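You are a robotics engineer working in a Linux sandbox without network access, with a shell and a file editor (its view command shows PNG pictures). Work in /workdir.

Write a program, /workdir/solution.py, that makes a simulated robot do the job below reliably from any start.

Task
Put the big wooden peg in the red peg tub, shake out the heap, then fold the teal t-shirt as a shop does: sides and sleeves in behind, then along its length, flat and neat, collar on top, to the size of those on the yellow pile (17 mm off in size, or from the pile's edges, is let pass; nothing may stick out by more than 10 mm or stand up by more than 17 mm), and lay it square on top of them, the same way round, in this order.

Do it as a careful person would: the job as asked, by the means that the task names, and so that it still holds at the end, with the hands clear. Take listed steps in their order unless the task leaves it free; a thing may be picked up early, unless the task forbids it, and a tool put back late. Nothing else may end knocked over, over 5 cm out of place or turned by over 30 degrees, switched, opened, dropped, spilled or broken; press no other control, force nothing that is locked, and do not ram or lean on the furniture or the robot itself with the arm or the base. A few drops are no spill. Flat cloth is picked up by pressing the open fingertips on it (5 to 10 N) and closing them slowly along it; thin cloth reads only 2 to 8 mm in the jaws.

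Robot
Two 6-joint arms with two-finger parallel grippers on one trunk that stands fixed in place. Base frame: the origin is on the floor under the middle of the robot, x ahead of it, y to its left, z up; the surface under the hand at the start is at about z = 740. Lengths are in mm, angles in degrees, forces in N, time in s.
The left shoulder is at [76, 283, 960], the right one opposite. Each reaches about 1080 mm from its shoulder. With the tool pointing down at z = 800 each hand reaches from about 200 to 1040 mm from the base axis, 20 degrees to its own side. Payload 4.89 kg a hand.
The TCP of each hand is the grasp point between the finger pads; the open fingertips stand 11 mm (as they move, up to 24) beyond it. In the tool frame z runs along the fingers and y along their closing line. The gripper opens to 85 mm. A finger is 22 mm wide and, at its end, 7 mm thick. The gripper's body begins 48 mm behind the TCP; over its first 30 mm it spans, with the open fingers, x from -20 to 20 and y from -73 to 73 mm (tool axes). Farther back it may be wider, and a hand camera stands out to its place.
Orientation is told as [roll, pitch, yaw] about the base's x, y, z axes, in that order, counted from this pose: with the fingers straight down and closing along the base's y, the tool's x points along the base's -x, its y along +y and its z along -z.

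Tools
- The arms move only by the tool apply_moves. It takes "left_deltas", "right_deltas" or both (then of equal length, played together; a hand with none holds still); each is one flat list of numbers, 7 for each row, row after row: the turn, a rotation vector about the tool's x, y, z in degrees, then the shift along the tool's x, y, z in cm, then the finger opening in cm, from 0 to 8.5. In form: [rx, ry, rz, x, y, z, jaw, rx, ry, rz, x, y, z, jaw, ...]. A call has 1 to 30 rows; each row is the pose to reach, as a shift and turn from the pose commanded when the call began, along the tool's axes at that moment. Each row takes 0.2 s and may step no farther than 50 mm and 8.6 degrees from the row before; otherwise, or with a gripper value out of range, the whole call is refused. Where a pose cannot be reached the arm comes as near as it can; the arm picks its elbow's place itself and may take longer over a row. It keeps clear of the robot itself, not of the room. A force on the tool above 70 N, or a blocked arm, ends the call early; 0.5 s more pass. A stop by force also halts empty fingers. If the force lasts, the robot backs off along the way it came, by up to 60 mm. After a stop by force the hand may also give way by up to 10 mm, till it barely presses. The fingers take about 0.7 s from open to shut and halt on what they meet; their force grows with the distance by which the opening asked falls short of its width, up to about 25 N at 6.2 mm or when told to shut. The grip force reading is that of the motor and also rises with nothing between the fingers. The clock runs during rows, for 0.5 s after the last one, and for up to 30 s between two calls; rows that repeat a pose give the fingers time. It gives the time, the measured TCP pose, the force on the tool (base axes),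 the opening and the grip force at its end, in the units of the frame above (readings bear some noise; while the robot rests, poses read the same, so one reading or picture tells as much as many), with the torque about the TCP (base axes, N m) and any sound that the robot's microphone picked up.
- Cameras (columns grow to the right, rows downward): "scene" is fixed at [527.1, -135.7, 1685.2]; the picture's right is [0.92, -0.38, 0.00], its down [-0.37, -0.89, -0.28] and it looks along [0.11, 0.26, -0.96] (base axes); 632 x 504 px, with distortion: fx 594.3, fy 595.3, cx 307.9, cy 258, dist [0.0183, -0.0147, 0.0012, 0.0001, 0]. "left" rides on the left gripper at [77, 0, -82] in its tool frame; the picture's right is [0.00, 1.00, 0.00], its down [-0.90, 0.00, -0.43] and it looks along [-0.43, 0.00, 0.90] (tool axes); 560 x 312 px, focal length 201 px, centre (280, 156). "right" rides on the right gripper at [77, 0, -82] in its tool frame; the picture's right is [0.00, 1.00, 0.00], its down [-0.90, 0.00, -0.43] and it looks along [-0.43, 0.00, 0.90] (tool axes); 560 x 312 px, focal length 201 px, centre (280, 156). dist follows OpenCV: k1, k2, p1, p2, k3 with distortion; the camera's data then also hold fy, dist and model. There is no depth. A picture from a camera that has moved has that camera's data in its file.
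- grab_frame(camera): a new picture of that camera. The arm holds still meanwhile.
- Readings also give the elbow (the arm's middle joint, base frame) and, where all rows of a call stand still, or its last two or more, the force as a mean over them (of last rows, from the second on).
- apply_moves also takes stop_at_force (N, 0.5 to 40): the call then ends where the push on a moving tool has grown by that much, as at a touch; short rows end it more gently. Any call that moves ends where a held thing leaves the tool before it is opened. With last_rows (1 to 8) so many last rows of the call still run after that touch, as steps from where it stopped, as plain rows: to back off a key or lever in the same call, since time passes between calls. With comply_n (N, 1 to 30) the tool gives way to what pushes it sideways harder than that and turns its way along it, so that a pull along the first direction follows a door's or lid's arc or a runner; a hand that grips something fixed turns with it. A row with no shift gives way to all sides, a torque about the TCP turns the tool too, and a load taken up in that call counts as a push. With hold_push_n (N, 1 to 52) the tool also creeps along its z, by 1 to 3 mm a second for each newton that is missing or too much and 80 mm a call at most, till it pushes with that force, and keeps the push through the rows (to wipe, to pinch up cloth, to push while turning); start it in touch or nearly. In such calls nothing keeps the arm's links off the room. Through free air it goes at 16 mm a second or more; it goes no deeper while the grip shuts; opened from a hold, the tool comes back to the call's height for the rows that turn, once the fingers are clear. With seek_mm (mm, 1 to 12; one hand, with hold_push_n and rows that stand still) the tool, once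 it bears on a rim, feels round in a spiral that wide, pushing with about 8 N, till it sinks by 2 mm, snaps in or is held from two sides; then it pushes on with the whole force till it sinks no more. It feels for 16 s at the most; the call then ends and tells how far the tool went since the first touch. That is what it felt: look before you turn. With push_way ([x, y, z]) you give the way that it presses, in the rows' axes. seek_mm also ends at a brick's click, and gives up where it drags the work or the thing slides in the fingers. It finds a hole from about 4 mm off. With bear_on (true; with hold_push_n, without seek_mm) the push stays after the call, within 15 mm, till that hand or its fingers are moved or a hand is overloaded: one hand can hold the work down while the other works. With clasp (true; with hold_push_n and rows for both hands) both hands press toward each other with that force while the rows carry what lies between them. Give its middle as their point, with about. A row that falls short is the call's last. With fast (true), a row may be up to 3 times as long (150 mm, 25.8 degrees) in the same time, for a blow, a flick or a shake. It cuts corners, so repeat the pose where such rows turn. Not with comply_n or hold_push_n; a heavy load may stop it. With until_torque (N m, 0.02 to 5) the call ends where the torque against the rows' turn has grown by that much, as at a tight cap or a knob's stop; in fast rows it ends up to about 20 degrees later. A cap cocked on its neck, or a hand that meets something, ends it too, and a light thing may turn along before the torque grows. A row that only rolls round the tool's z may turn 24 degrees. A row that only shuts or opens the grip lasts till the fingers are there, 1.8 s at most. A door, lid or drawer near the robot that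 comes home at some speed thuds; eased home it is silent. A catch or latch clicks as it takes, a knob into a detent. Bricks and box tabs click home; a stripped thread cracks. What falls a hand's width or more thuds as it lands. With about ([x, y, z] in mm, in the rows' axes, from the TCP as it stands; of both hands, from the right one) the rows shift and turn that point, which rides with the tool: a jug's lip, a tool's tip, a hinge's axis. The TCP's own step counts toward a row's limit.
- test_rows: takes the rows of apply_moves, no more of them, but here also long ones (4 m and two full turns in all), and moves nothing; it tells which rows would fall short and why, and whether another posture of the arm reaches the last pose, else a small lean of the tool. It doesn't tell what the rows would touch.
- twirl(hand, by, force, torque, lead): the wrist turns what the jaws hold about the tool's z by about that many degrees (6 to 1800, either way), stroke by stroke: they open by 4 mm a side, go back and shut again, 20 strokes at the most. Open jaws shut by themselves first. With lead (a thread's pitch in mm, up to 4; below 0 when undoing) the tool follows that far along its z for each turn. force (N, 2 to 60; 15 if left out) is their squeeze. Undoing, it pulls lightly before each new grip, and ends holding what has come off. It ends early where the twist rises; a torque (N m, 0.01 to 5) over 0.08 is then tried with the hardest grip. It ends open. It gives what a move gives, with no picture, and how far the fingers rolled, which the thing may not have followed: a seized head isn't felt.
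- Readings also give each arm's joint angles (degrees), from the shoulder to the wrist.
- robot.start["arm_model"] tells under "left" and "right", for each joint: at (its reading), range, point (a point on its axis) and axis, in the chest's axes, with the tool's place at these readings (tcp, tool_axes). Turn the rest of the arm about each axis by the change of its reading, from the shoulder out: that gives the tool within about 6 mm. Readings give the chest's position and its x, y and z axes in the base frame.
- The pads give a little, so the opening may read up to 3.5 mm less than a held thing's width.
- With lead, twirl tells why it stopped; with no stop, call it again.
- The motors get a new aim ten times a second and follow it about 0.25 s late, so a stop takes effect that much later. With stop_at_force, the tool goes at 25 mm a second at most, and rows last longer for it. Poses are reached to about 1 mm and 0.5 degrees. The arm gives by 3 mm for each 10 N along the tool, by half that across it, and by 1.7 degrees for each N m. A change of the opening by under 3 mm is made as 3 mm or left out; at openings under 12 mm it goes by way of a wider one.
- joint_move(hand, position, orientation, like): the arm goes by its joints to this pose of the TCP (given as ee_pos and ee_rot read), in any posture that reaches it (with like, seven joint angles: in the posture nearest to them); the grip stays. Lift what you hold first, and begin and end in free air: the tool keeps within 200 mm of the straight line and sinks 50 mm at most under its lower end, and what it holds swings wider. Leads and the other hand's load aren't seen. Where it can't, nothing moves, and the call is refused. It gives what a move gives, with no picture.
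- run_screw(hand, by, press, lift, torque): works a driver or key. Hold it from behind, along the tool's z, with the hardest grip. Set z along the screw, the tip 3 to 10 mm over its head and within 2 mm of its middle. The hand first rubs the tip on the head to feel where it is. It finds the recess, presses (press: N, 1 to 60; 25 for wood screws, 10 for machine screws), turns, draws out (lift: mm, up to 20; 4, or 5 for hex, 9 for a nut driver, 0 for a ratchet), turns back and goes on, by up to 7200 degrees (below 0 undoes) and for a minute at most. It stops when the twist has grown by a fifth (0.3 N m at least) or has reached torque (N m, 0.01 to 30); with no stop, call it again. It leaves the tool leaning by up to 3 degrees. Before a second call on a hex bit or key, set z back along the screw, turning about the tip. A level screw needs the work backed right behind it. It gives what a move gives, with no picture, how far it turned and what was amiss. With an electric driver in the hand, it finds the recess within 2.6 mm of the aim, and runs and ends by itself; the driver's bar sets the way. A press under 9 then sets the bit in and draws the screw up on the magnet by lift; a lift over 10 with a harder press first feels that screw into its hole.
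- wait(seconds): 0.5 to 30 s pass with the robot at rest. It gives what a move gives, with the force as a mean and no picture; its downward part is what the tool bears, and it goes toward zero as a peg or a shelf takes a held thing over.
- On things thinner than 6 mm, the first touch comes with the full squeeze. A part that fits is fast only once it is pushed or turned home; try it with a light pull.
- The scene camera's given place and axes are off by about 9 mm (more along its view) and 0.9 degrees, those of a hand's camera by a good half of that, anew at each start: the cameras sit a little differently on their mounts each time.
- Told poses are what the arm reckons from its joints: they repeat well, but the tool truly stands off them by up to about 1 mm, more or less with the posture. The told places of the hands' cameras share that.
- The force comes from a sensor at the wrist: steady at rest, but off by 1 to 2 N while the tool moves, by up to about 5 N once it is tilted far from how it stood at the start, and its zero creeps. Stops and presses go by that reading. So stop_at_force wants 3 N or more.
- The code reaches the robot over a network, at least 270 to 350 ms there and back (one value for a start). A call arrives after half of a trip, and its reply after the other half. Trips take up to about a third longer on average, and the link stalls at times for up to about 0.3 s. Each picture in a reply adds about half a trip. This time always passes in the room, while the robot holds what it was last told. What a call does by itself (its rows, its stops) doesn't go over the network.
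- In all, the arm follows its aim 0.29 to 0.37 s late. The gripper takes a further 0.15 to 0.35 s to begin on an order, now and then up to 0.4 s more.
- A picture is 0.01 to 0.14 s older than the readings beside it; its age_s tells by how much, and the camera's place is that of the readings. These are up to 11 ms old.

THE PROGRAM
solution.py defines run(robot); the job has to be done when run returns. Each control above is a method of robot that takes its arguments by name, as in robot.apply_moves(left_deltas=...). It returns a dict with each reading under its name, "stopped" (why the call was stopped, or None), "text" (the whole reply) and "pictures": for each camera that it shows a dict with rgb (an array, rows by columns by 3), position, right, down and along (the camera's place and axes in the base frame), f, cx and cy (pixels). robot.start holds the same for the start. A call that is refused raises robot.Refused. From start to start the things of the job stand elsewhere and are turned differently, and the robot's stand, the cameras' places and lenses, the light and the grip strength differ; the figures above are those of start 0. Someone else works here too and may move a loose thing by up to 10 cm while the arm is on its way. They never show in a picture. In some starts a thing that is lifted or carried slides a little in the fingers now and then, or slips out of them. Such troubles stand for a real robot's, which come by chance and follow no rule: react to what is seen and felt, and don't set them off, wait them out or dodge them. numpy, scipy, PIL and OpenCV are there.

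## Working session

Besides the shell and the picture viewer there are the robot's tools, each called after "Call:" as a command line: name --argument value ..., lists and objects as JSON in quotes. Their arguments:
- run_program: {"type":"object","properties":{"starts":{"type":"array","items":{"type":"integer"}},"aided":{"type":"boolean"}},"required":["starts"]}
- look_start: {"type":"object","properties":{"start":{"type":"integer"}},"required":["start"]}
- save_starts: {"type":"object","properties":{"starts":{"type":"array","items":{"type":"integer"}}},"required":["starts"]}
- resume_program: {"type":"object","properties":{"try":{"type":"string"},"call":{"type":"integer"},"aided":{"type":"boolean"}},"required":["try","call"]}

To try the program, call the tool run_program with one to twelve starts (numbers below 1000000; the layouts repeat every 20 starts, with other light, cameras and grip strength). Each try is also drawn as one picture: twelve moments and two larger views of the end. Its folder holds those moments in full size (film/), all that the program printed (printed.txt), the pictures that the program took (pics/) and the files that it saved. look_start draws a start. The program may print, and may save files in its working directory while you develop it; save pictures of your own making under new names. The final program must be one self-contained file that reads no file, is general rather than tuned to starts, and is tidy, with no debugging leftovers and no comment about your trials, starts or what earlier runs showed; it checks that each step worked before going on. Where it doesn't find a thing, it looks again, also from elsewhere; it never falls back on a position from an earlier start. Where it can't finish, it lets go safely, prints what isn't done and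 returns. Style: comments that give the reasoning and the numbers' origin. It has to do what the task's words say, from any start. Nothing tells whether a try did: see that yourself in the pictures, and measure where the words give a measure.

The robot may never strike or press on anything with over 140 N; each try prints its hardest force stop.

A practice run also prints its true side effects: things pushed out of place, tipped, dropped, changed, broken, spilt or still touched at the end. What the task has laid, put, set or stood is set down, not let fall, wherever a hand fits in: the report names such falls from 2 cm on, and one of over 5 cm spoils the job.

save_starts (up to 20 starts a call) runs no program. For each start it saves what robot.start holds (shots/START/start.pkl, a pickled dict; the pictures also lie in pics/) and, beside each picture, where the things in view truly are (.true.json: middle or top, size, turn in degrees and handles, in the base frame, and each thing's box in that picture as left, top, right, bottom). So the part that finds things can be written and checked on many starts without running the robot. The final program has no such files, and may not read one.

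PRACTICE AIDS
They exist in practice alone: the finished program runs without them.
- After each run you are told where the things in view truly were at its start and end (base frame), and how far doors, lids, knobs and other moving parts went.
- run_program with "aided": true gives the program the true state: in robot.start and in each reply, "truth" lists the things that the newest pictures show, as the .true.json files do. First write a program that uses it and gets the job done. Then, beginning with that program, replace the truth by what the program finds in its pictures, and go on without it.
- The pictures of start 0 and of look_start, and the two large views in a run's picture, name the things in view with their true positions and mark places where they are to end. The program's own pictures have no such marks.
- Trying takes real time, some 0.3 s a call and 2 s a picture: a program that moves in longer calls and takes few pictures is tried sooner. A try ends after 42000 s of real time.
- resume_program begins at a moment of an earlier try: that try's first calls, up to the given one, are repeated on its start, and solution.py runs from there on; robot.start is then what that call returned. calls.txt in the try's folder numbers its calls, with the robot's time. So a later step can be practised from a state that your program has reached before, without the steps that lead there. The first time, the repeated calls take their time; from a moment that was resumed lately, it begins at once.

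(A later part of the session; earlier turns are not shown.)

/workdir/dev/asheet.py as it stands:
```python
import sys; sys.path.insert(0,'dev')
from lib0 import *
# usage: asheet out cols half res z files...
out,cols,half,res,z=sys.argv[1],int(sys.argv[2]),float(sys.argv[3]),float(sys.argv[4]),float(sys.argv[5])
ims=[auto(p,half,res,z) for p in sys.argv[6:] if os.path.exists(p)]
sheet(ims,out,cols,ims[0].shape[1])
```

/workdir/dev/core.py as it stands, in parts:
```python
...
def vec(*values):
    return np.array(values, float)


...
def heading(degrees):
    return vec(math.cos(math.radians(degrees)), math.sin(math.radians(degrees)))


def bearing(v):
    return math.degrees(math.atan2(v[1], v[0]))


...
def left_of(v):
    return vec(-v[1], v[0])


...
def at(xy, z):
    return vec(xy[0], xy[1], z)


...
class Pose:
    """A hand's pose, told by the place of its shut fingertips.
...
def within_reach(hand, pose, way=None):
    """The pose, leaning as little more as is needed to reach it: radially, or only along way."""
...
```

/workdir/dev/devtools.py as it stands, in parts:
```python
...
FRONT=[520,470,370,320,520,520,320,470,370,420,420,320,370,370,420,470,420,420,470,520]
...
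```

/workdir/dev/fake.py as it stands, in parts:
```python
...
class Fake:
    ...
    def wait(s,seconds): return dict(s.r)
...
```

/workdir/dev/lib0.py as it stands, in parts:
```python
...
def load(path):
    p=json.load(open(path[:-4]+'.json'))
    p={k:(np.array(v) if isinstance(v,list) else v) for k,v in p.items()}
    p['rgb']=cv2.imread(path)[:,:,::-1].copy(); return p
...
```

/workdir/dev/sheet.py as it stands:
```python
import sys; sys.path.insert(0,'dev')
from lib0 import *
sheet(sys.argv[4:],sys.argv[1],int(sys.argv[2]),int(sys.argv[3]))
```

View /workdir/v/a.png

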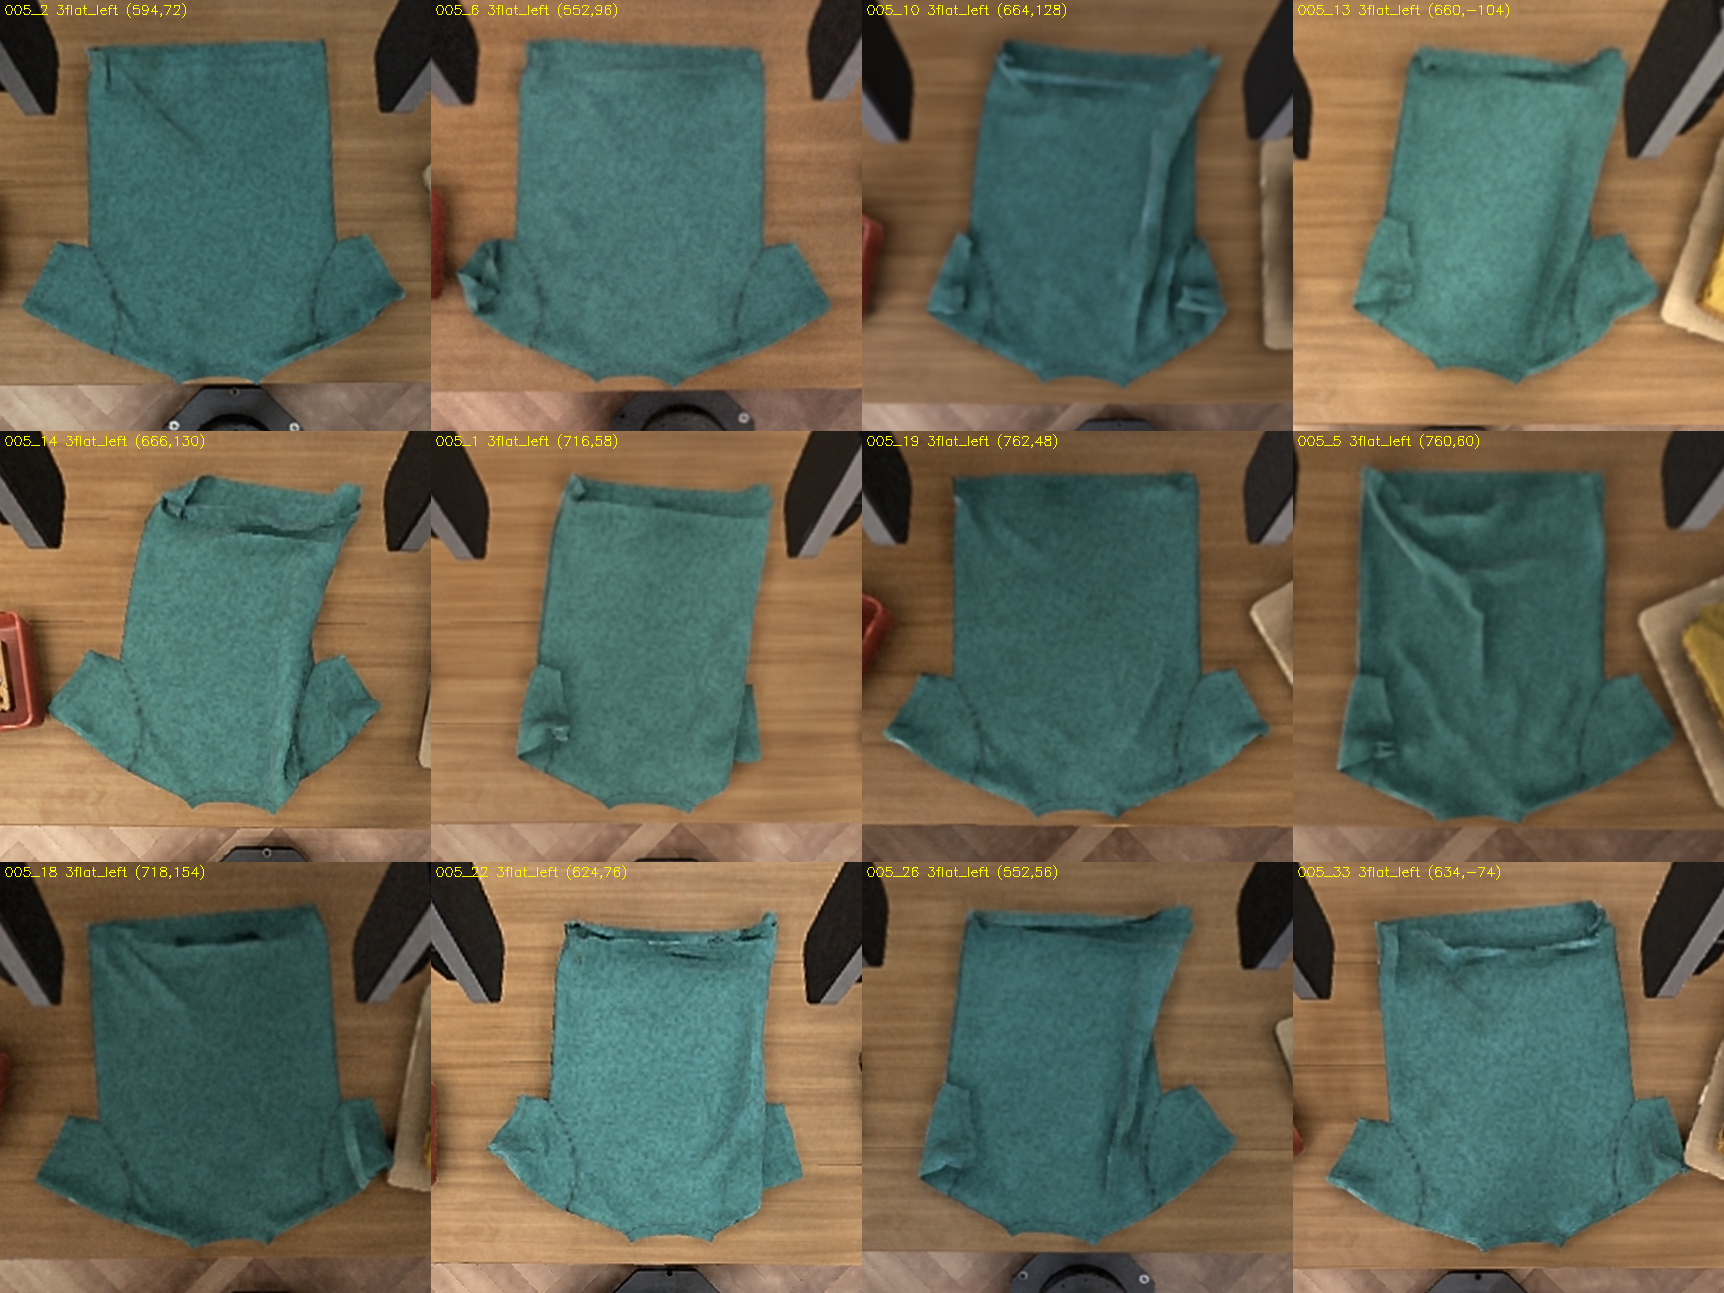

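View /workdir/v/b.png

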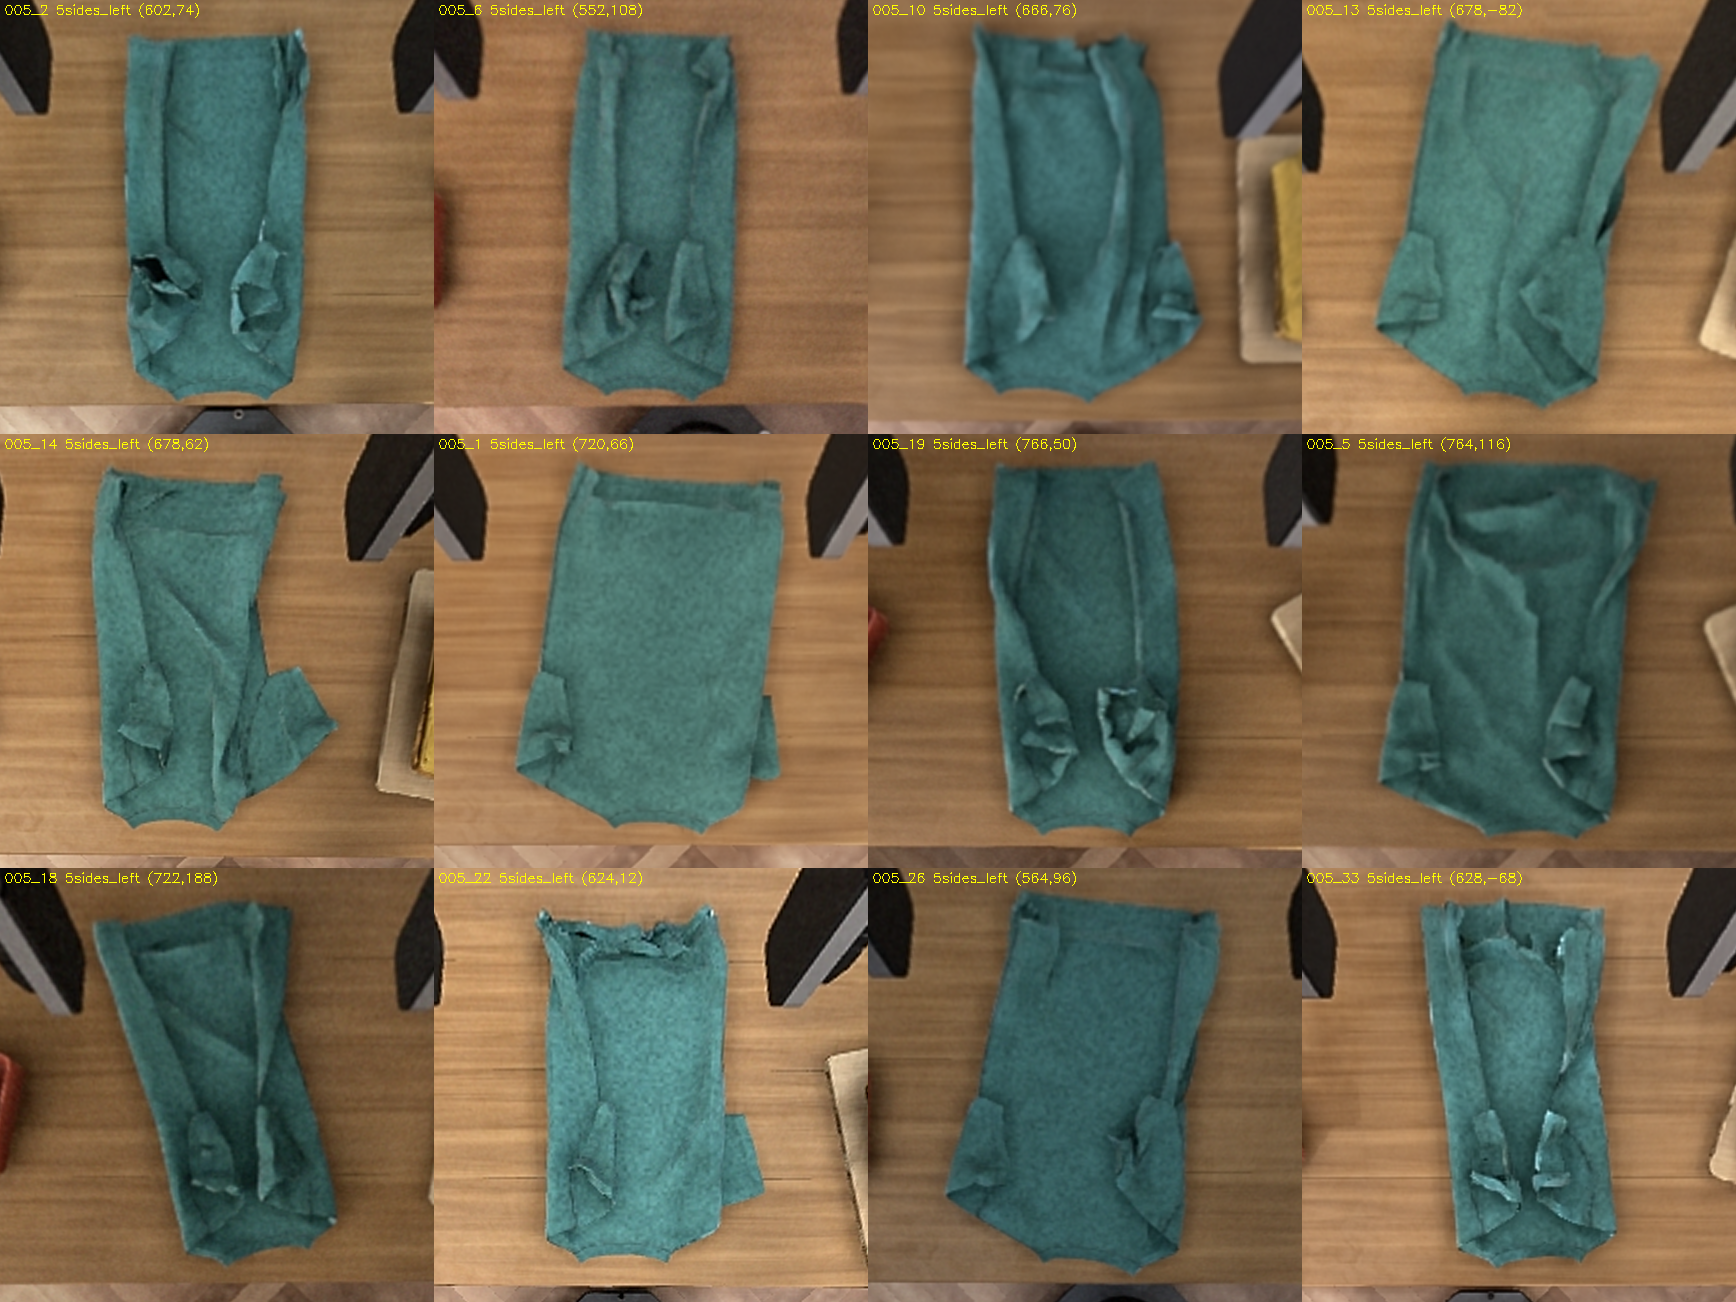

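```bash
cd /workdir
python3 dev/sheet.py v/a.png 3 560 $(for s in 2 6 33; do for t in 3side_left 5side_left 6side_left ; do echo runs/005_start$s/$t.png; done; done; for s in 2 6 33; do for t in  7grip_right 8hang_left 9end_left ; do echo runs/005_start$s/$t.png; done; done)
python3 dev/asheet.py v/b.png 4 170 0.8 760 $(for t in 6packet_left; do for s in 2 6 33 10; do echo runs/005_start$s/$t.png; done; done)
python3 dev/asheet.py v/c.png 4 170 0.8 805 $(for t in 9end_right; do for s in 2 6 33 10; do echo runs/005_start$s/$t.png; done; done)
python3 -c "
import cv2,numpy as np
cv2.imwrite('v/b.png',np.vstack([cv2.imread('v/b.png'),cv2.imread('v/c.png')]))"
```

```text
(no output)
```

View /workdir/v/a.png

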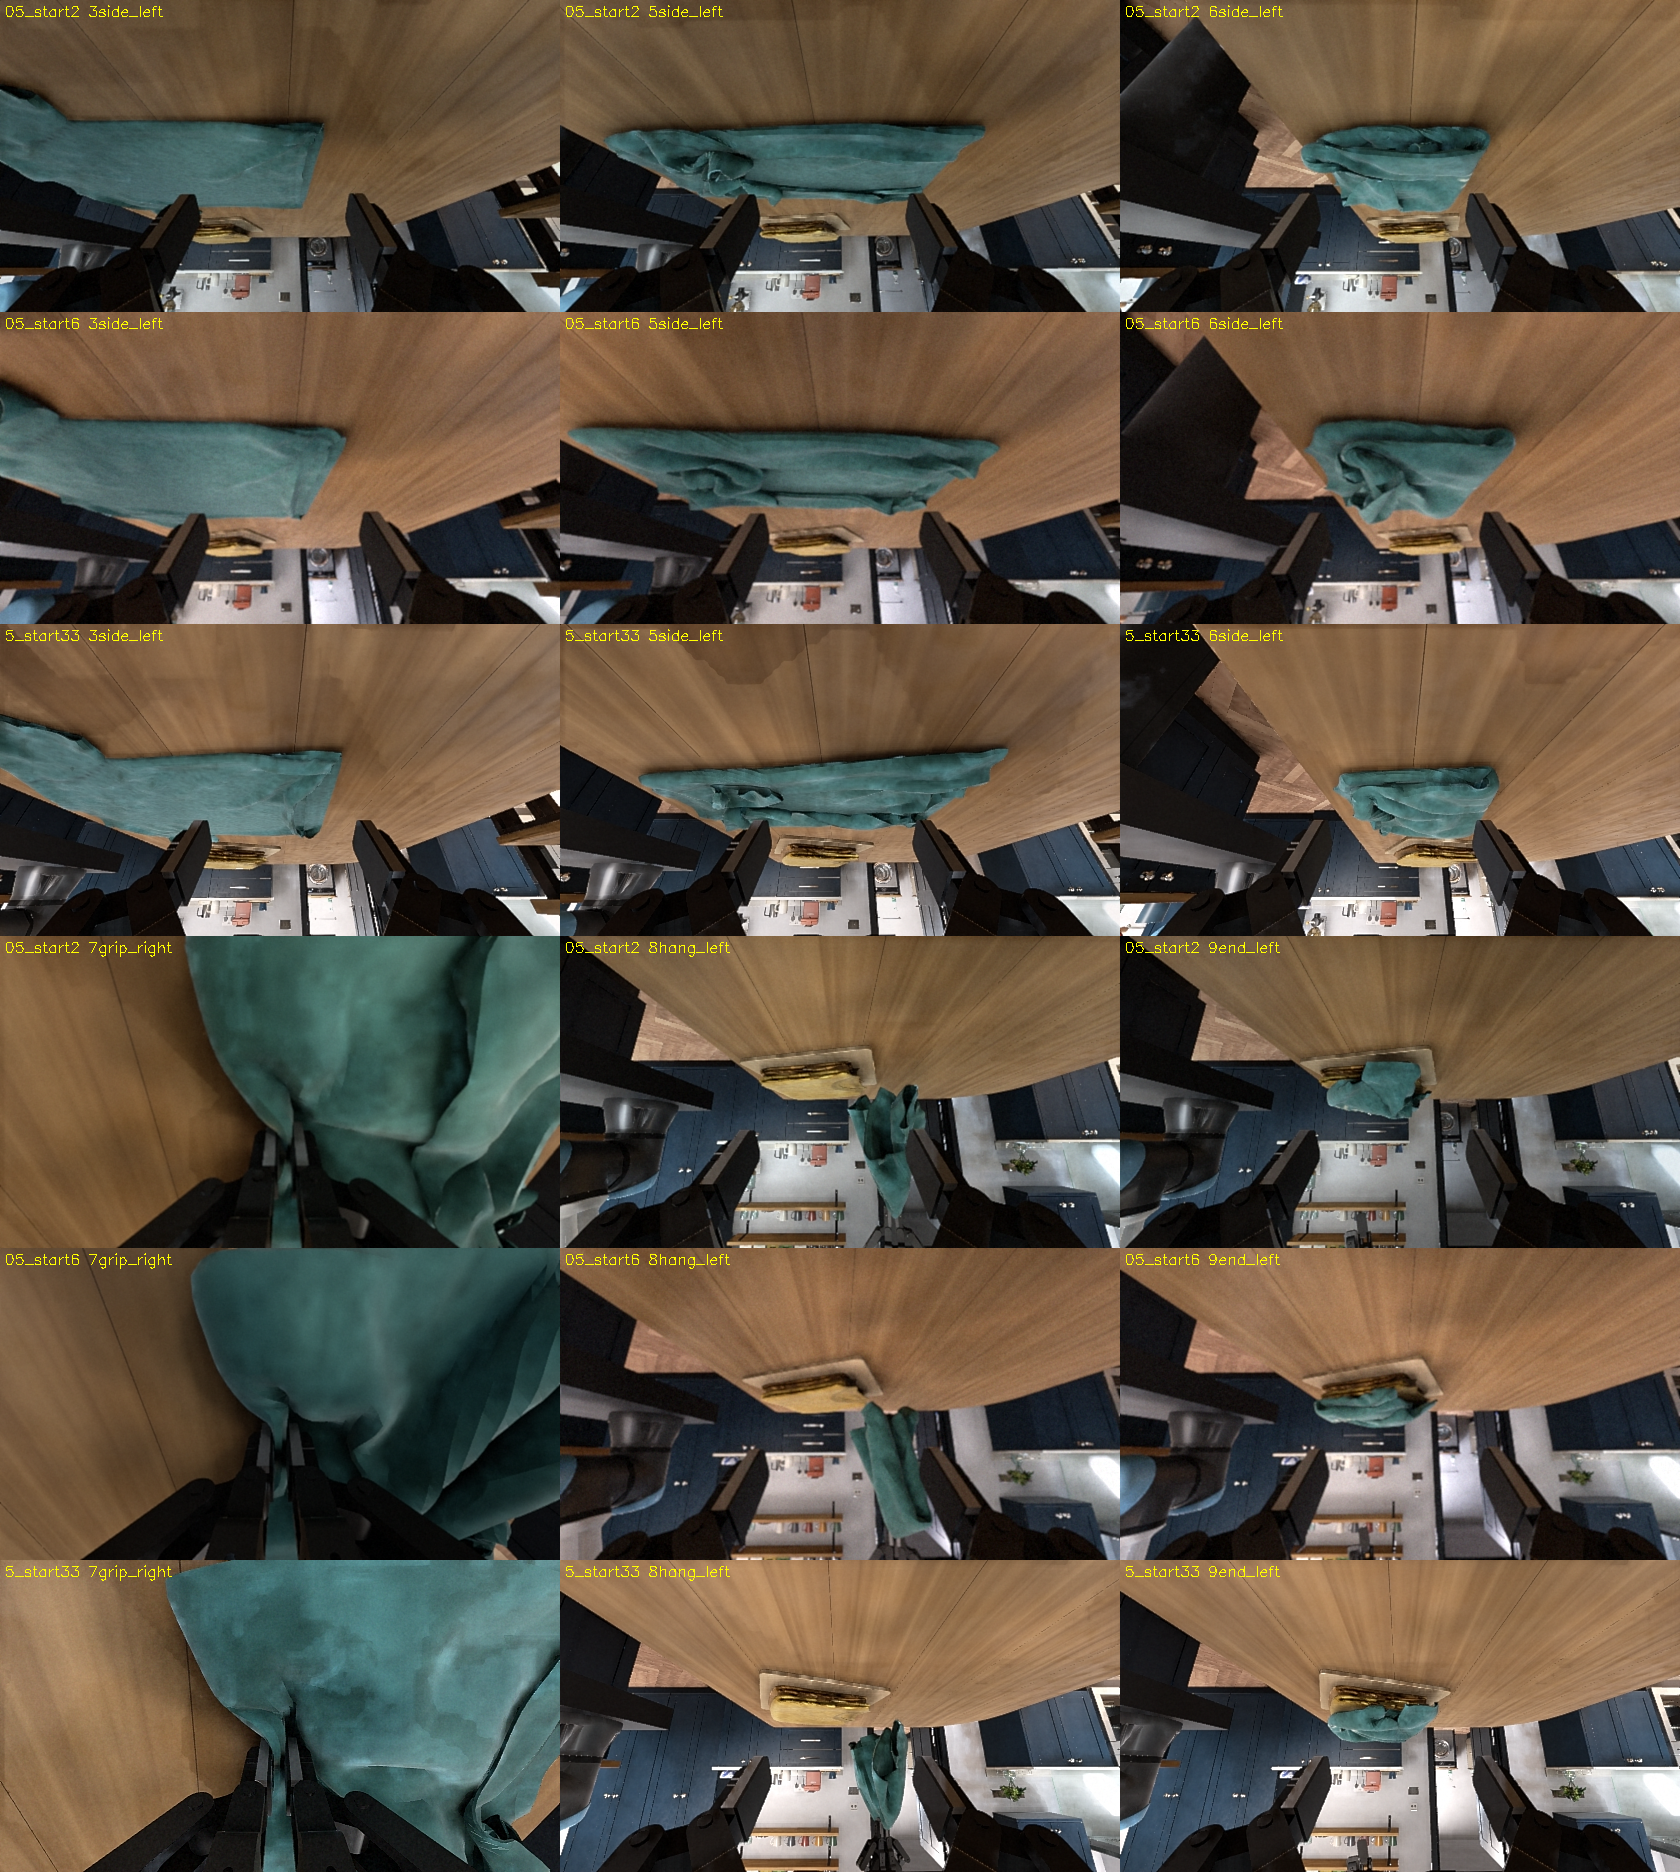

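View /workdir/v/b.png

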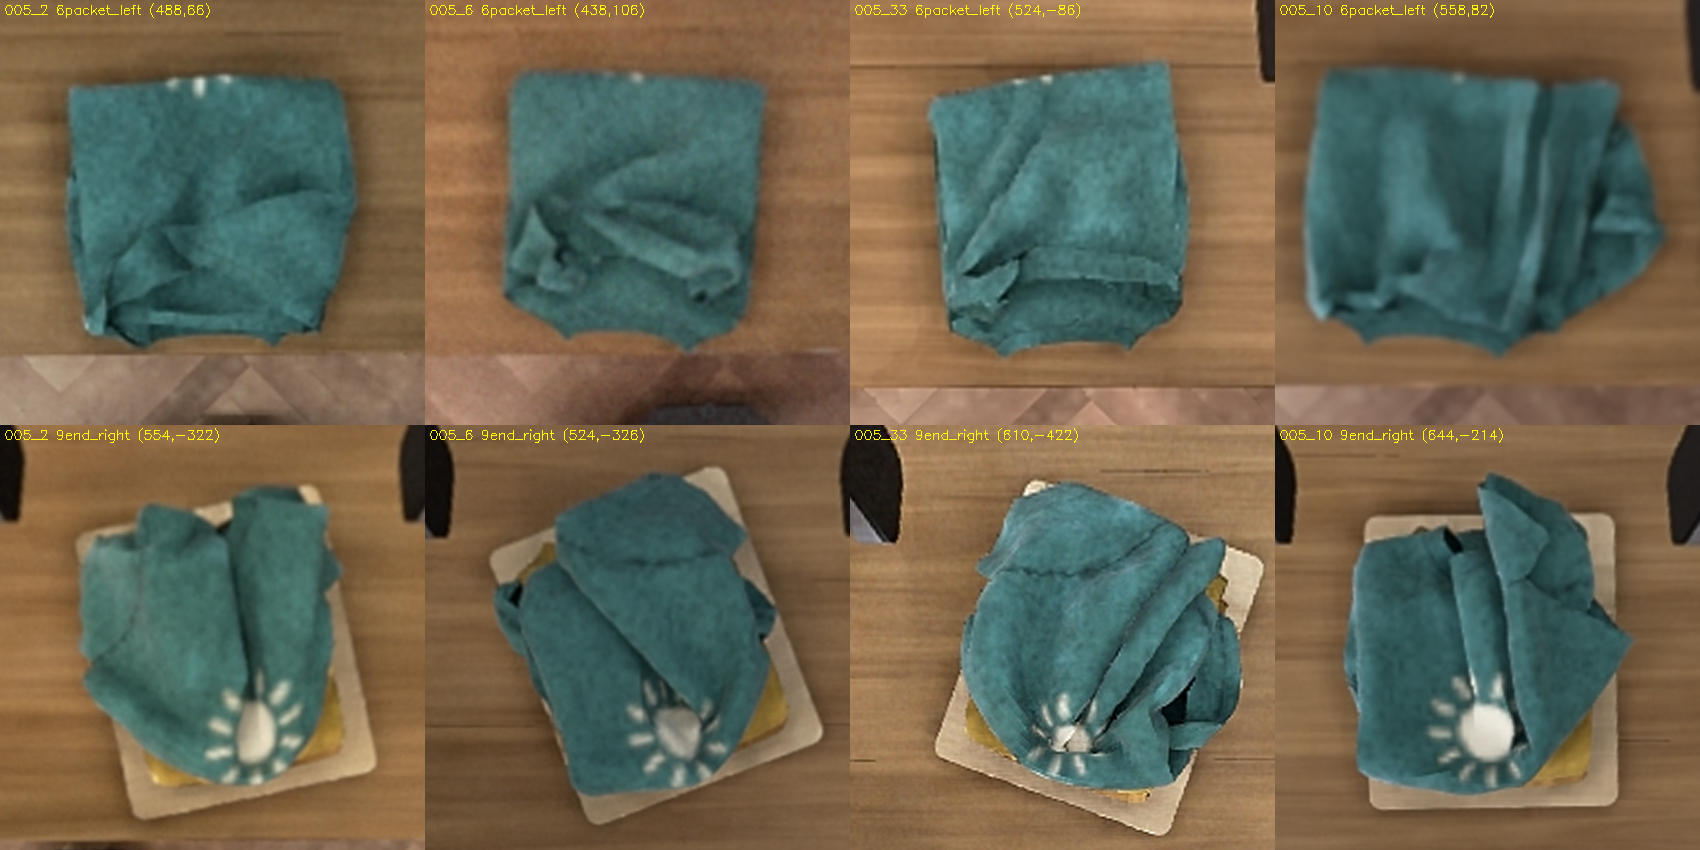

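```bash
cd /workdir; cut -c1-110 runs/005_start2/calls.txt | head -60; cat > dev/t_reach.py <<'E'
import sys; sys.path.insert(0,'dev')
from lib0 import *
exec(open('dev/core.py').read()); exec(open('dev/devtools.py').read())
for i in range(20):
    th=[t for cam in('scene','left','right') for t in json.load(open(f'shots/{i}/pics/000_{cam}.true.json'))['things'] if t['name']=='folded yellow t-shirt']
    p=max(th,key=lambda t:t['centre'][2]); pc=vec(*p['centre'][:2]); a=p['yaw']+90; pu=heading(a); pv=left_of(pu)
    out=[]
    for (u,v,z) in ((85,72,800),(59,85,800),(64,72,1000),(-100,72,800)):
        P=pc+pu*u+pv*v; d=P-vec(60,420)
        try: l=np.linalg.norm(within_reach('left',Pose(at(P,z),-90,jaw=0)).lean)
        except Failed: l=99
        try: l2=np.linalg.norm(within_reach('left',Pose(at(P,z),-90,jaw=0),pv).lean)
        except Failed: l2=99
        out.append('%4.0f b%3.0f l%2.0f/%2.0f'%(np.linalg.norm(d),bearing(d)-a,l,l2))
    print(i,FRONT[i],pc,'%3.0f'%a,*out,sep=' | ')
E
python3 dev/t_reach.py
```

```text
1 3.0 s apply_moves
2 4.9 s apply_moves
3 8.7 s apply_moves
4 10.4 s apply_moves
5 12.1 s apply_moves
6 15.4 s apply_moves
7 17.9 s apply_moves
8 23.3 s apply_moves
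9 27.1 s apply_moves
10 29.6 s apply_moves
11 32.9 s apply_moves
12 35.0 s apply_moves
13 39.0 s apply_moves
14 39.3 s grab_frame
15 43.4 s apply_moves
16 51.4 s apply_moves
17 51.7 s grab_frame
18 52.2 s grab_frame
19 55.9 s apply_moves
20 58.5 s apply_moves
21 64.0 s apply_moves
22 65.7 s apply_moves
23 67.2 s apply_moves
24 71.5 s apply_moves
25 71.8 s grab_frame
26 75.9 s apply_moves
27 76.2 s grab_frame
28 80.3 s apply_moves
29 83.3 s apply_moves
30 85.9 s apply_moves
31 87.4 s apply_moves
32 89.5 s apply_moves
33 92.7 s apply_moves
34 96.0 s apply_moves
35 98.9 s apply_moves
36 101.5 s apply_moves
37 103.2 s apply_moves
38 105.4 s apply_moves
39 109.7 s apply_moves
40 110.0 s grab_frame
41 112.9 s apply_moves
42 116.5 s apply_moves
43 118.9 s apply_moves
44 122.0 s apply_moves
45 123.6 s apply_moves
46 125.8 s apply_moves
47 128.7 s apply_moves
48 131.1 s apply_moves
49 134.0 s apply_moves
50 137.1 s apply_moves
51 138.8 s apply_moves
52 141.0 s apply_moves
53 143.7 s apply_moves
54 144.1 s grab_frame
55 148.2 s apply_moves
56 148.5 s grab_frame
57 152.0 s apply_moves
58 154.5 s apply_moves
59 157.7 s apply_moves
60 161.8 s apply_moves
0 | 520 | [ 703. -410.] |  10 | 1032 b-56 l28/35 | 1006 b-57 l22/26 | 1020 b-57 l33/40 |  941 b-66 l 7/ 7
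1 | 470 | [ 683. -363.] | -10 | 1023 b-35 l26/99 |  994 b-36 l18/34 | 1005 b-36 l30/54 |  878 b-42 l 0/ 0
2 | 370 | [ 555. -330.] |  13 |  867 b-63 l 0/ 0 |  844 b-64 l 0/ 0 |  858 b-64 l 0/ 0 |  799 b-74 l 0/ 0
3 | 320 | [ 557. -484.] | -16 | 1046 b-39 l33/99 | 1018 b-39 l25/44 | 1030 b-40 l36/65 |  910 b-46 l 0/ 0
4 | 520 | [ 785. -275.] |  25 |  974 b-63 l14/15 |  950 b-64 l 9/10 |  964 b-64 l21/23 |  904 b-73 l 0/ 0
5 | 520 | [ 725. -249.] |  25 |  910 b-64 l 0/ 0 |  887 b-65 l 0/ 0 |  901 b-65 l 8/ 9 |  845 b-75 l 0/ 0
6 | 320 | [ 536. -334.] |  22 |  842 b-73 l 0/ 0 |  822 b-75 l 0/ 0 |  836 b-75 l 0/ 0 |  808 b-86 l 0/ 0
7 | 470 | [ 673. -409.] |  -2 | 1034 b-45 l29/46 | 1006 b-46 l22/31 | 1019 b-46 l33/48 |  913 b-54 l 1/ 1
8 | 370 | [ 634. -281.] | -23 |  953 b-21 l 9/28 |  924 b-21 l 3/ 8 |  934 b-22 l15/41 |  784 b-26 l 0/ 0
9 | 420 | [ 676. -263.] |  -2 |  934 b-39 l 5/ 8 |  905 b-40 l 0/ 0 |  918 b-40 l11/18 |  799 b-48 l 0/ 0
10 | 420 | [ 638. -216.] |   2 |  867 b-42 l 0/ 0 |  839 b-43 l 0/ 0 |  851 b-43 l 0/ 0 |  740 b-52 l 0/ 0
11 | 320 | [ 581. -279.] |   3 |  866 b-49 l 0/ 0 |  839 b-50 l 0/ 0 |  853 b-50 l 0/ 0 |  758 b-60 l 0/ 0
12 | 370 | [ 575. -373.] |  12 |  915 b-62 l 1/ 1 |  891 b-63 l 0/ 0 |  905 b-64 l 9/10 |  845 b-74 l 0/ 0
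13 | 370 | [ 610. -442.] | -19 | 1050 b-32 l34/99 | 1021 b-33 l25/99 | 1032 b-33 l36/99 |  899 b-39 l 0/ 0
14 | 420 | [ 630. -255.] |  -8 |  906 b-35 l 0/ 0 |  877 b-35 l 0/ 0 |  888 b-36 l 6/10 |  761 b-43 l 0/ 0
15 | 470 | [ 722. -347.] |  15 |  991 b-58 l18/21 |  967 b-59 l12/14 |  980 b-59 l24/28 |  907 b-68 l 0/ 0
16 | 420 | [ 637. -271.] |  19 |  870 b-62 l 0/ 0 |  846 b-63 l 0/ 0 |  860 b-63 l 1/ 1 |  800 b-74 l 0/ 0
17 | 420 | [ 673. -226.] |   8 |  888 b-47 l 0/ 0 |  861 b-48 l 0/ 0 |  874 b-48 l 3/ 4 |  775 b-57 l 0/ 0
18 | 470 | [ 690. -202.] | -10 |  921 b-28 l 2/ 4 |  892 b-28 l 0/ 0 |  902 b-29 l 9/18 |  762 b-34 l 0/ 0
19 | 520 | [ 755. -327.] |  32 |  971 b-73 l13/14 |  951 b-75 l 9/ 9 |  965 b-75 l21/22 |  934 b-84 l 5/ 5
```

```bash
cd /workdir && python3 dev/asheet.py v/a.png 4 260 1.2 748 $(for s in 2 6 19 18; do echo runs/005_start$s/4half_left.png; done) $(for s in 2 6 19 18; do echo runs/005_start$s/1pass1_left.png; done) $(for s in 5 33 10 14; do echo runs/005_start$s/1pass1_left.png; done); for s in 6 19 18 33; do grep -E "^(pinched|folded|4half|5sides)" runs/005_start$s/log.txt | sed -n '3,12p' | cut -c1-200 | sed 's/F\[[^]]*\]//g' ; echo; done
```

```text
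pinched t 92.7 w2102 | l [400.0, 420.0, 948.0] y0 l[0.0, 0.0]  gap 29.9 g0.0 | r [463.0, -69.0, 740.0] y-2 l[0.0, 0.0]  gap 3.9 g8.0 clr 377
folded t 96.7 w2226 | l [400.0, 420.0, 948.0] y0 l[0.0, 0.0]  gap 29.9 g0.1 | r [466.0, 84.0, 755.0] y-2 l[-1.0, -30.0]  gap 3.7 g7.5 clr 101
pinched t 107.7 w2408 | l [477.0, 279.0, 741.0] y-2 l[0.0, 0.0]  gap 3.7 g8.6 | r [399.0, -240.0, 949.0] y0 l[0.0, 0.0]  gap 29.7 g0.1 clr 407
folded t 110.8 w2504 | l [469.0, 126.0, 754.0] y-2 l[1.0, 30.0]  gap 3.2 g7.5 | r [399.0, -240.0, 949.0] y0 l[0.0, 0.0]  gap 29.7 g0.1 clr 125
4half {'own_corners': [[753.0, 231.0, 750.0], [738.0, -52.0, 748.0], [426.0, 43.0, 756.0], [453.0, 120.0, 757.0]], 'neck': [350.0, 109.0, 742.0], 'top_z': 782.0, 'lies_open': 0.62, 'corners': [[759.0,
pinched t 123.1 w2709 | l [735.0, 212.0, 741.0] y-2 l[0.0, 0.0]  gap 3.2 g7.5 | r [450.0, -240.0, 1051.0] y0 l[0.0, 0.0]  gap 84.9 g0.1 clr 394
folded t 125.6 w2779 | l [732.0, 170.0, 754.0] y-2 l[1.0, 30.0]  gap 3.2 g7.1 | r [450.0, -240.0, 1051.0] y0 l[0.0, 0.0]  gap 84.9 g0.0 clr 260
pinched t 138.9 w2953 | l [401.0, 420.0, 950.0] y0 l[0.0, 0.0]  gap 29.9 g0.3 | r [722.0, -32.0, 740.0] y-2 l[0.0, 0.0]  gap 2.3 g39.6 clr 400
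folded t 141.4 w3030 | l [401.0, 420.0, 950.0] y0 l[0.0, 0.0]  gap 29.9 g0.1 | r [723.0, 25.0, 755.0] y-2 l[-1.0, -30.0]  gap 2.1 g40.2 clr 293
5sides {'own_corners': [[756.0, 147.0, 760.0], [734.0, 50.0, 761.0], [426.0, 43.0, 757.0], [454.0, 120.0, 757.0]], 'neck': [350.0, 109.0, 742.0], 'top_z': 782.0, 'lies_open': 0.56, 'corners': [[781.0,

pinched t 90.4 w2126 | l [956.0, 191.0, 739.0] y1 l[1.0, 0.0]  gap 2.3 g30.5 | r [650.0, -269.0, 1049.0] y0 l[0.0, 0.0]  gap 85.1 g0.2 clr -1000
folded t 93.9 w2230 | l [957.0, 125.0, 754.0] y1 l[17.0, 24.0]  gap 2.3 g31.3 | r [650.0, -269.0, 1049.0] y0 l[0.0, 0.0]  gap 85.1 g0.0 clr 255
pinched t 108.0 w2431 | l [600.0, 390.0, 950.0] y0 l[0.0, 0.0]  gap 30.4 g0.0 | r [959.0, -69.0, 741.0] y1 l[10.0, 0.0]  gap 4.0 g9.4 clr -1000
folded t 110.5 w2500 | l [600.0, 390.0, 950.0] y0 l[0.0, 0.0]  gap 30.4 g0.0 | r [954.0, -3.0, 754.0] y1 l[29.0, -17.0]  gap 4.0 g9.6 clr 283
4half {'own_corners': [[978.0, 118.0, 757.0], [965.0, 26.0, 752.0], [678.0, -167.0, 751.0], [668.0, 290.0, 752.0]], 'neck': [557.0, 53.0, 742.0], 'top_z': 772.0, 'lies_open': 0.83, 'corners': [[987.0,
pinched t 128.8 w2754 | l [600.0, 390.0, 950.0] y0 l[0.0, 0.0]  gap 30.1 g0.1 | r [675.0, -121.0, 741.0] y1 l[0.0, 0.0]  gap 2.9 g6.3 clr 404
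folded t 132.0 w2835 | l [600.0, 390.0, 950.0] y0 l[0.0, 0.0]  gap 30.1 g0.0 | r [671.0, 34.0, 754.0] y1 l[1.0, -30.0]  gap 2.3 g5.4 clr 119
pinched t 143.3 w2988 | l [667.0, 227.0, 740.0] y1 l[0.0, 0.0]  gap 2.9 g5.5 | r [600.0, -270.0, 950.0] y0 l[0.0, 0.0]  gap 30.4 g0.0 clr 388
folded t 146.5 w3077 | l [670.0, 75.0, 755.0] y1 l[-1.0, 30.0]  gap 2.3 g3.5 | r [600.0, -270.0, 950.0] y0 l[0.0, 0.0]  gap 30.4 g0.1 clr 110
5sides {'own_corners': [[976.0, 112.0, 755.0], [966.0, 26.0, 747.0], [689.0, 3.0, 757.0], [664.0, 113.0, 767.0]], 'neck': [556.0, 52.0, 742.0], 'top_z': 781.0, 'lies_open': 0.61, 'corners': [[991.0, -

pinched t 98.3 w2209 | l [550.0, 500.0, 950.0] y0 l[0.0, 0.0]  gap 30.4 g0.1 | r [639.0, -24.0, 741.0] y5 l[0.0, 0.0]  gap 3.8 g9.0 clr 391
folded t 101.5 w2309 | l [550.0, 500.0, 950.0] y0 l[0.0, 0.0]  gap 30.4 g0.1 | r [627.0, 129.0, 754.0] y5 l[3.0, -30.0]  gap 3.5 g8.8 clr 130
pinched t 113.1 w2489 | l [610.0, 324.0, 741.0] y5 l[0.0, 0.0]  gap 2.9 g10.8 | r [549.0, -160.0, 949.0] y0 l[0.0, 0.0]  gap 29.4 g0.1 clr 366
folded t 116.5 w2600 | l [622.0, 170.0, 754.0] y5 l[-3.0, 30.0]  gap 2.6 g9.7 | r [549.0, -160.0, 949.0] y0 l[0.0, 0.0]  gap 29.4 g0.1 clr 103
4half {'own_corners': [[926.0, 256.0, 744.0], [906.0, 37.0, 755.0], [586.0, 99.0, 762.0], [597.0, 205.0, 767.0]], 'neck': [506.0, 140.0, 742.0], 'top_z': 775.0, 'lies_open': 0.59, 'corners': [[917.0, 
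pinched t 130.2 w2811 | l [911.0, 235.0, 743.0] y5 l[0.0, 0.0]  gap 2.9 g6.5 | r [600.0, -160.0, 1051.0] y0 l[0.0, 0.0]  gap 85.1 g0.1 clr 328
folded t 132.8 w2891 | l [902.0, 310.0, 754.0] y5 l[-3.0, 30.0]  gap 2.6 g5.9 | r [600.0, -160.0, 1051.0] y0 l[0.0, 0.0]  gap 85.1 g0.1 clr 306
pinched t 142.1 w2983 | l [886.0, 54.0, 738.0] y5 l[0.0, 0.0]  gap 0.0 g29.0 | r [600.0, -160.0, 1051.0] y0 l[0.0, 0.0]  gap 85.1 g0.0 clr 203
folded t 144.7 w3005 | l [883.0, 96.0, 754.0] y5 l[3.0, -30.0]  gap 0.0 g30.6 | r [600.0, -160.0, 1051.0] y0 l[0.0, 0.0]  gap 85.1 g0.0 clr 332
5sides {'own_corners': [[920.0, 312.0, 744.0], [936.0, 109.0, 752.0], [607.0, 103.0, 762.0], [603.0, 210.0, 767.0]], 'neck': [521.0, 132.0, 742.0], 'top_z': 776.0, 'lies_open': 0.58, 'corners': [[945.

pinched t 95.7 w2121 | l [515.0, 95.0, 740.0] y6 l[0.0, 0.0]  gap 2.9 g3.4 | r [812.0, 71.0, 740.0] y6 l[0.0, 0.0]  gap 4.0 g10.2 clr 115
folded t 99.0 w2253 | l [531.0, -57.0, 755.0] y6 l[-3.0, 30.0]  gap 2.1 g30.9 | r [815.0, 33.0, 755.0] y6 l[-3.0, 30.0]  gap 3.6 g9.2 clr 39
pinched t 112.4 w2479 | l [806.0, -164.0, 742.0] y6 l[12.0, 1.0]  gap 2.9 g3.7 | r [554.0, -250.0, 741.0] y6 l[0.0, 0.0]  gap 4.0 g8.7 clr 83
folded t 116.4 w2629 | l [799.0, -127.0, 753.0] y6 l[3.0, -30.0]  gap 2.1 g30.9 | r [536.0, -99.0, 756.0] y6 l[3.0, -30.0]  gap 3.6 g7.9 clr 69
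5sides {'own_corners': [[834.0, 8.0, 760.0], [822.0, -138.0, 751.0], [510.0, -114.0, 778.0], [507.0, -18.0, 768.0]], 'neck': [416.0, -91.0, 743.0], 'top_z': 780.0, 'lies_open': 0.57, 'corners': [[837.
pinched t 136.4 w2854 | l [796.0, 17.0, 744.0] y-84 l[2.0, -14.0]  gap 4.0 g31.2 | r [809.0, -113.0, 743.0] y96 l[-2.0, 14.0]  gap 2.1 g30.8 clr 100
folded t 140.4 w2999 | l [451.0, -20.0, 765.0] y-84 l[41.0, -9.0]  gap 3.6 g30.7 | r [466.0, -151.0, 765.0] y96 l[32.0, 14.0]  gap 2.1 g30.5 clr 91
pinched t 164.8 w3273 | l [450.0, 281.0, 950.0] y0 l[0.0, 0.0]  gap 29.6 g0.1 | r [596.0, -71.0, 743.0] y96 l[0.0, 0.0]  gap 6.8 g12.2 clr 270
```

View /workdir/v/a.png

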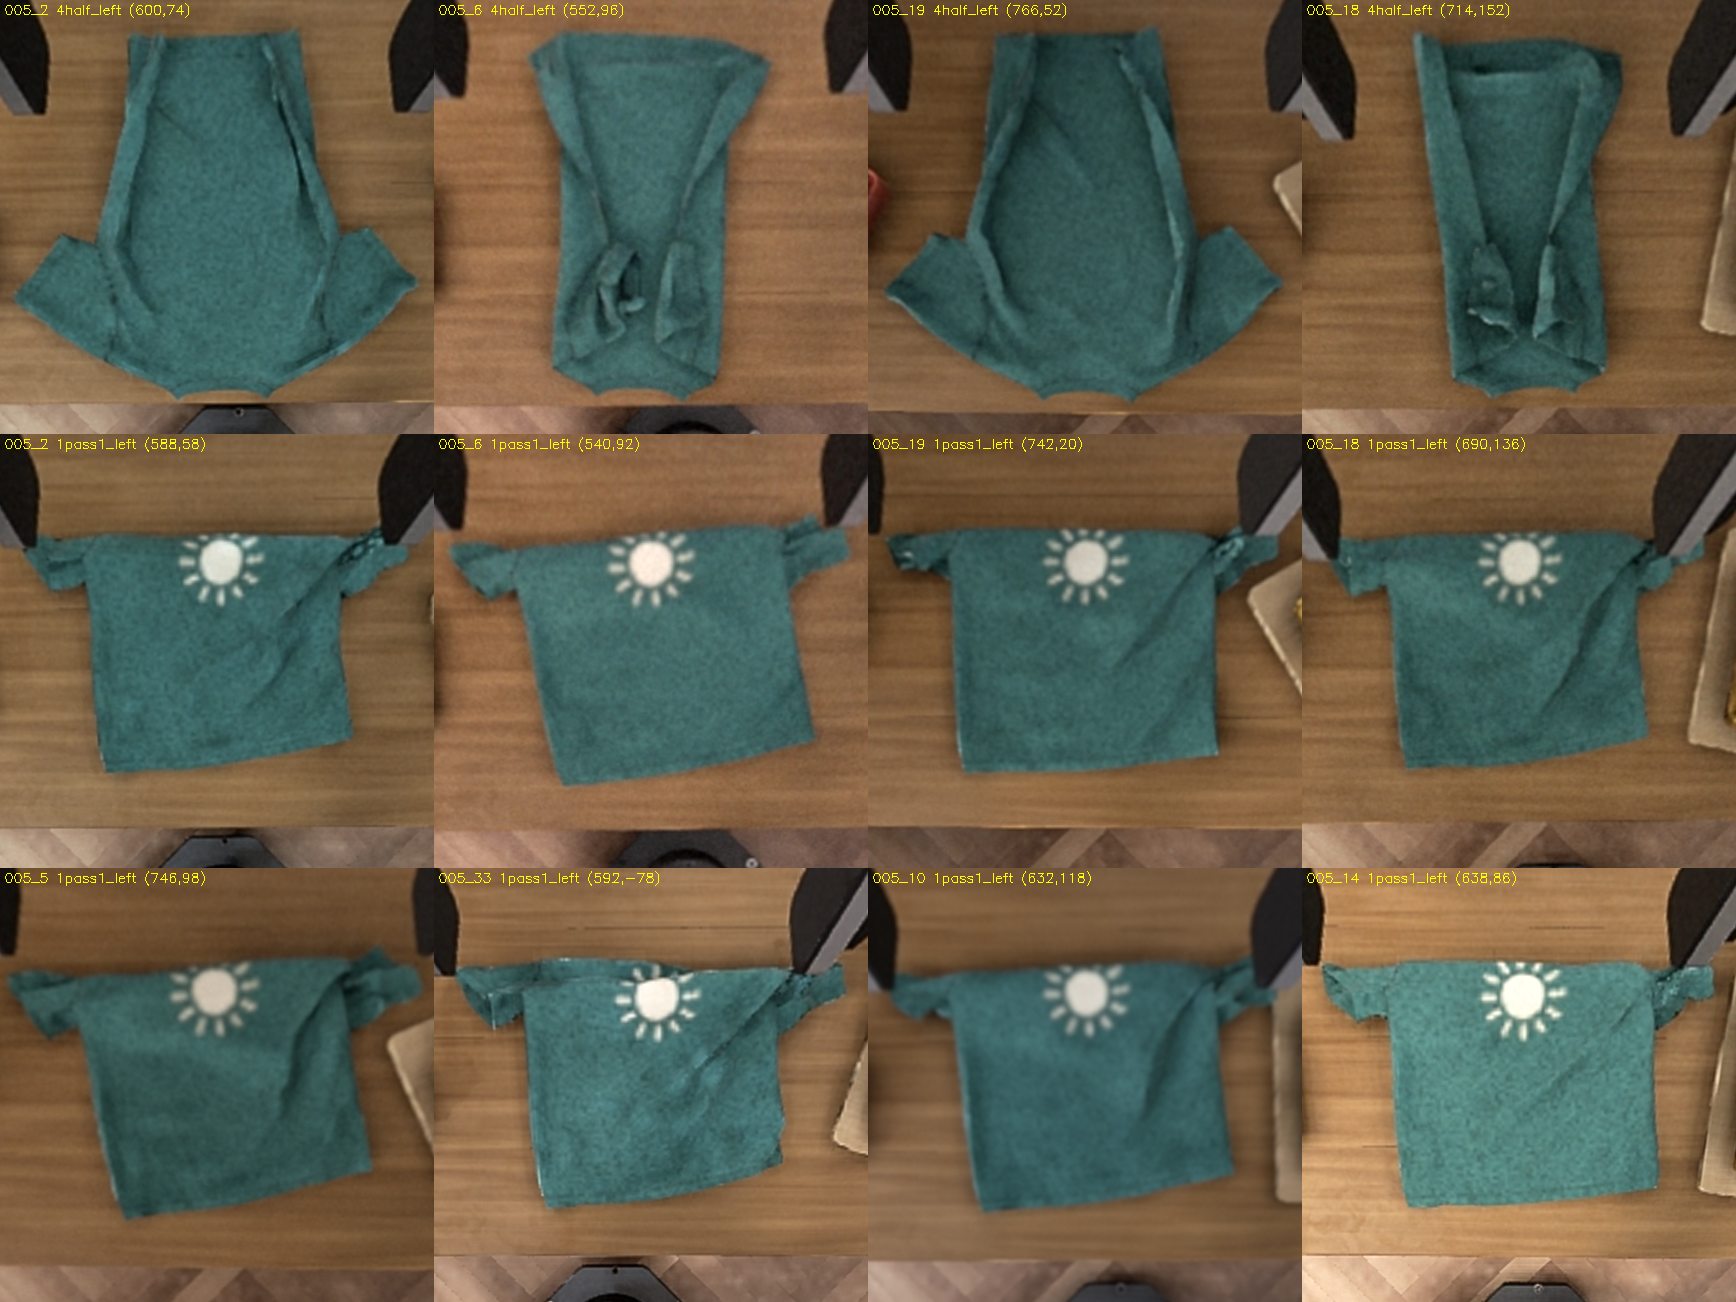

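```bash
cd /workdir; cat > solution.py <<'E'
import time
def run(robot):
    t=time.time(); robot.wait(seconds=8); print(round(t%10000),round(time.time()%10000))
E
```

```text
(no output)
```

Call:
resume_program --try "005_start2" --call 1 --aided true

```text
start 2: the program ran to its end; ended at 12 s after 1 calls; force stops 0; side effects: none; picture: runs/006_start2/film.png
truly, at the start (base frame, mm): big wooden peg middle [476.0, 229.0, 748.0], turned -119.0 degrees; tub top [551.0, 404.0, 744.0], turned -89.0 degrees; teal t-shirt middle [609.0, 2.0, 772.0], its own corners (two of the hem, then the upper outer ends) [[605.0, 81.0, 741.0], [613.0, 9.0, 741.0], [511.0, -48.0, 741.0], [686.0, 57.0, 741.0]], the middle of its top edge [587.0, -82.0, 745.0], 20% lying open; red peg tub middle [551.0, 404.0, 760.0], turned -89.0 degrees; folded yellow t-shirt middle [555.0, -330.0, 781.0], turned -77.0 degrees; folded yellow t-shirt middle [551.0, -337.0, 760.0], turned -79.0 degrees; airing board middle [555.0, -335.0, 745.0], turned -78.0 degrees
truly, at the end (base frame, mm): big wooden peg middle [476.0, 229.0, 748.0], turned -119.0 degrees; tub top [551.0, 404.0, 744.0], turned -89.0 degrees; teal t-shirt middle [609.0, 2.0, 772.0], its own corners (two of the hem, then the upper outer ends) [[605.0, 81.0, 741.0], [613.0, 9.0, 741.0], [511.0, -48.0, 741.0], [686.0, 57.0, 741.0]], the middle of its top edge [587.0, -82.0, 745.0], 20% lying open; red peg tub middle [551.0, 404.0, 760.0], turned -89.0 degrees; folded yellow t-shirt middle [555.0, -330.0, 781.0], turned -77.0 degrees; folded yellow t-shirt middle [551.0, -337.0, 760.0], turned -79.0 degrees; airing board middle [555.0, -335.0, 745.0], turned -78.0 degrees
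651 664
```

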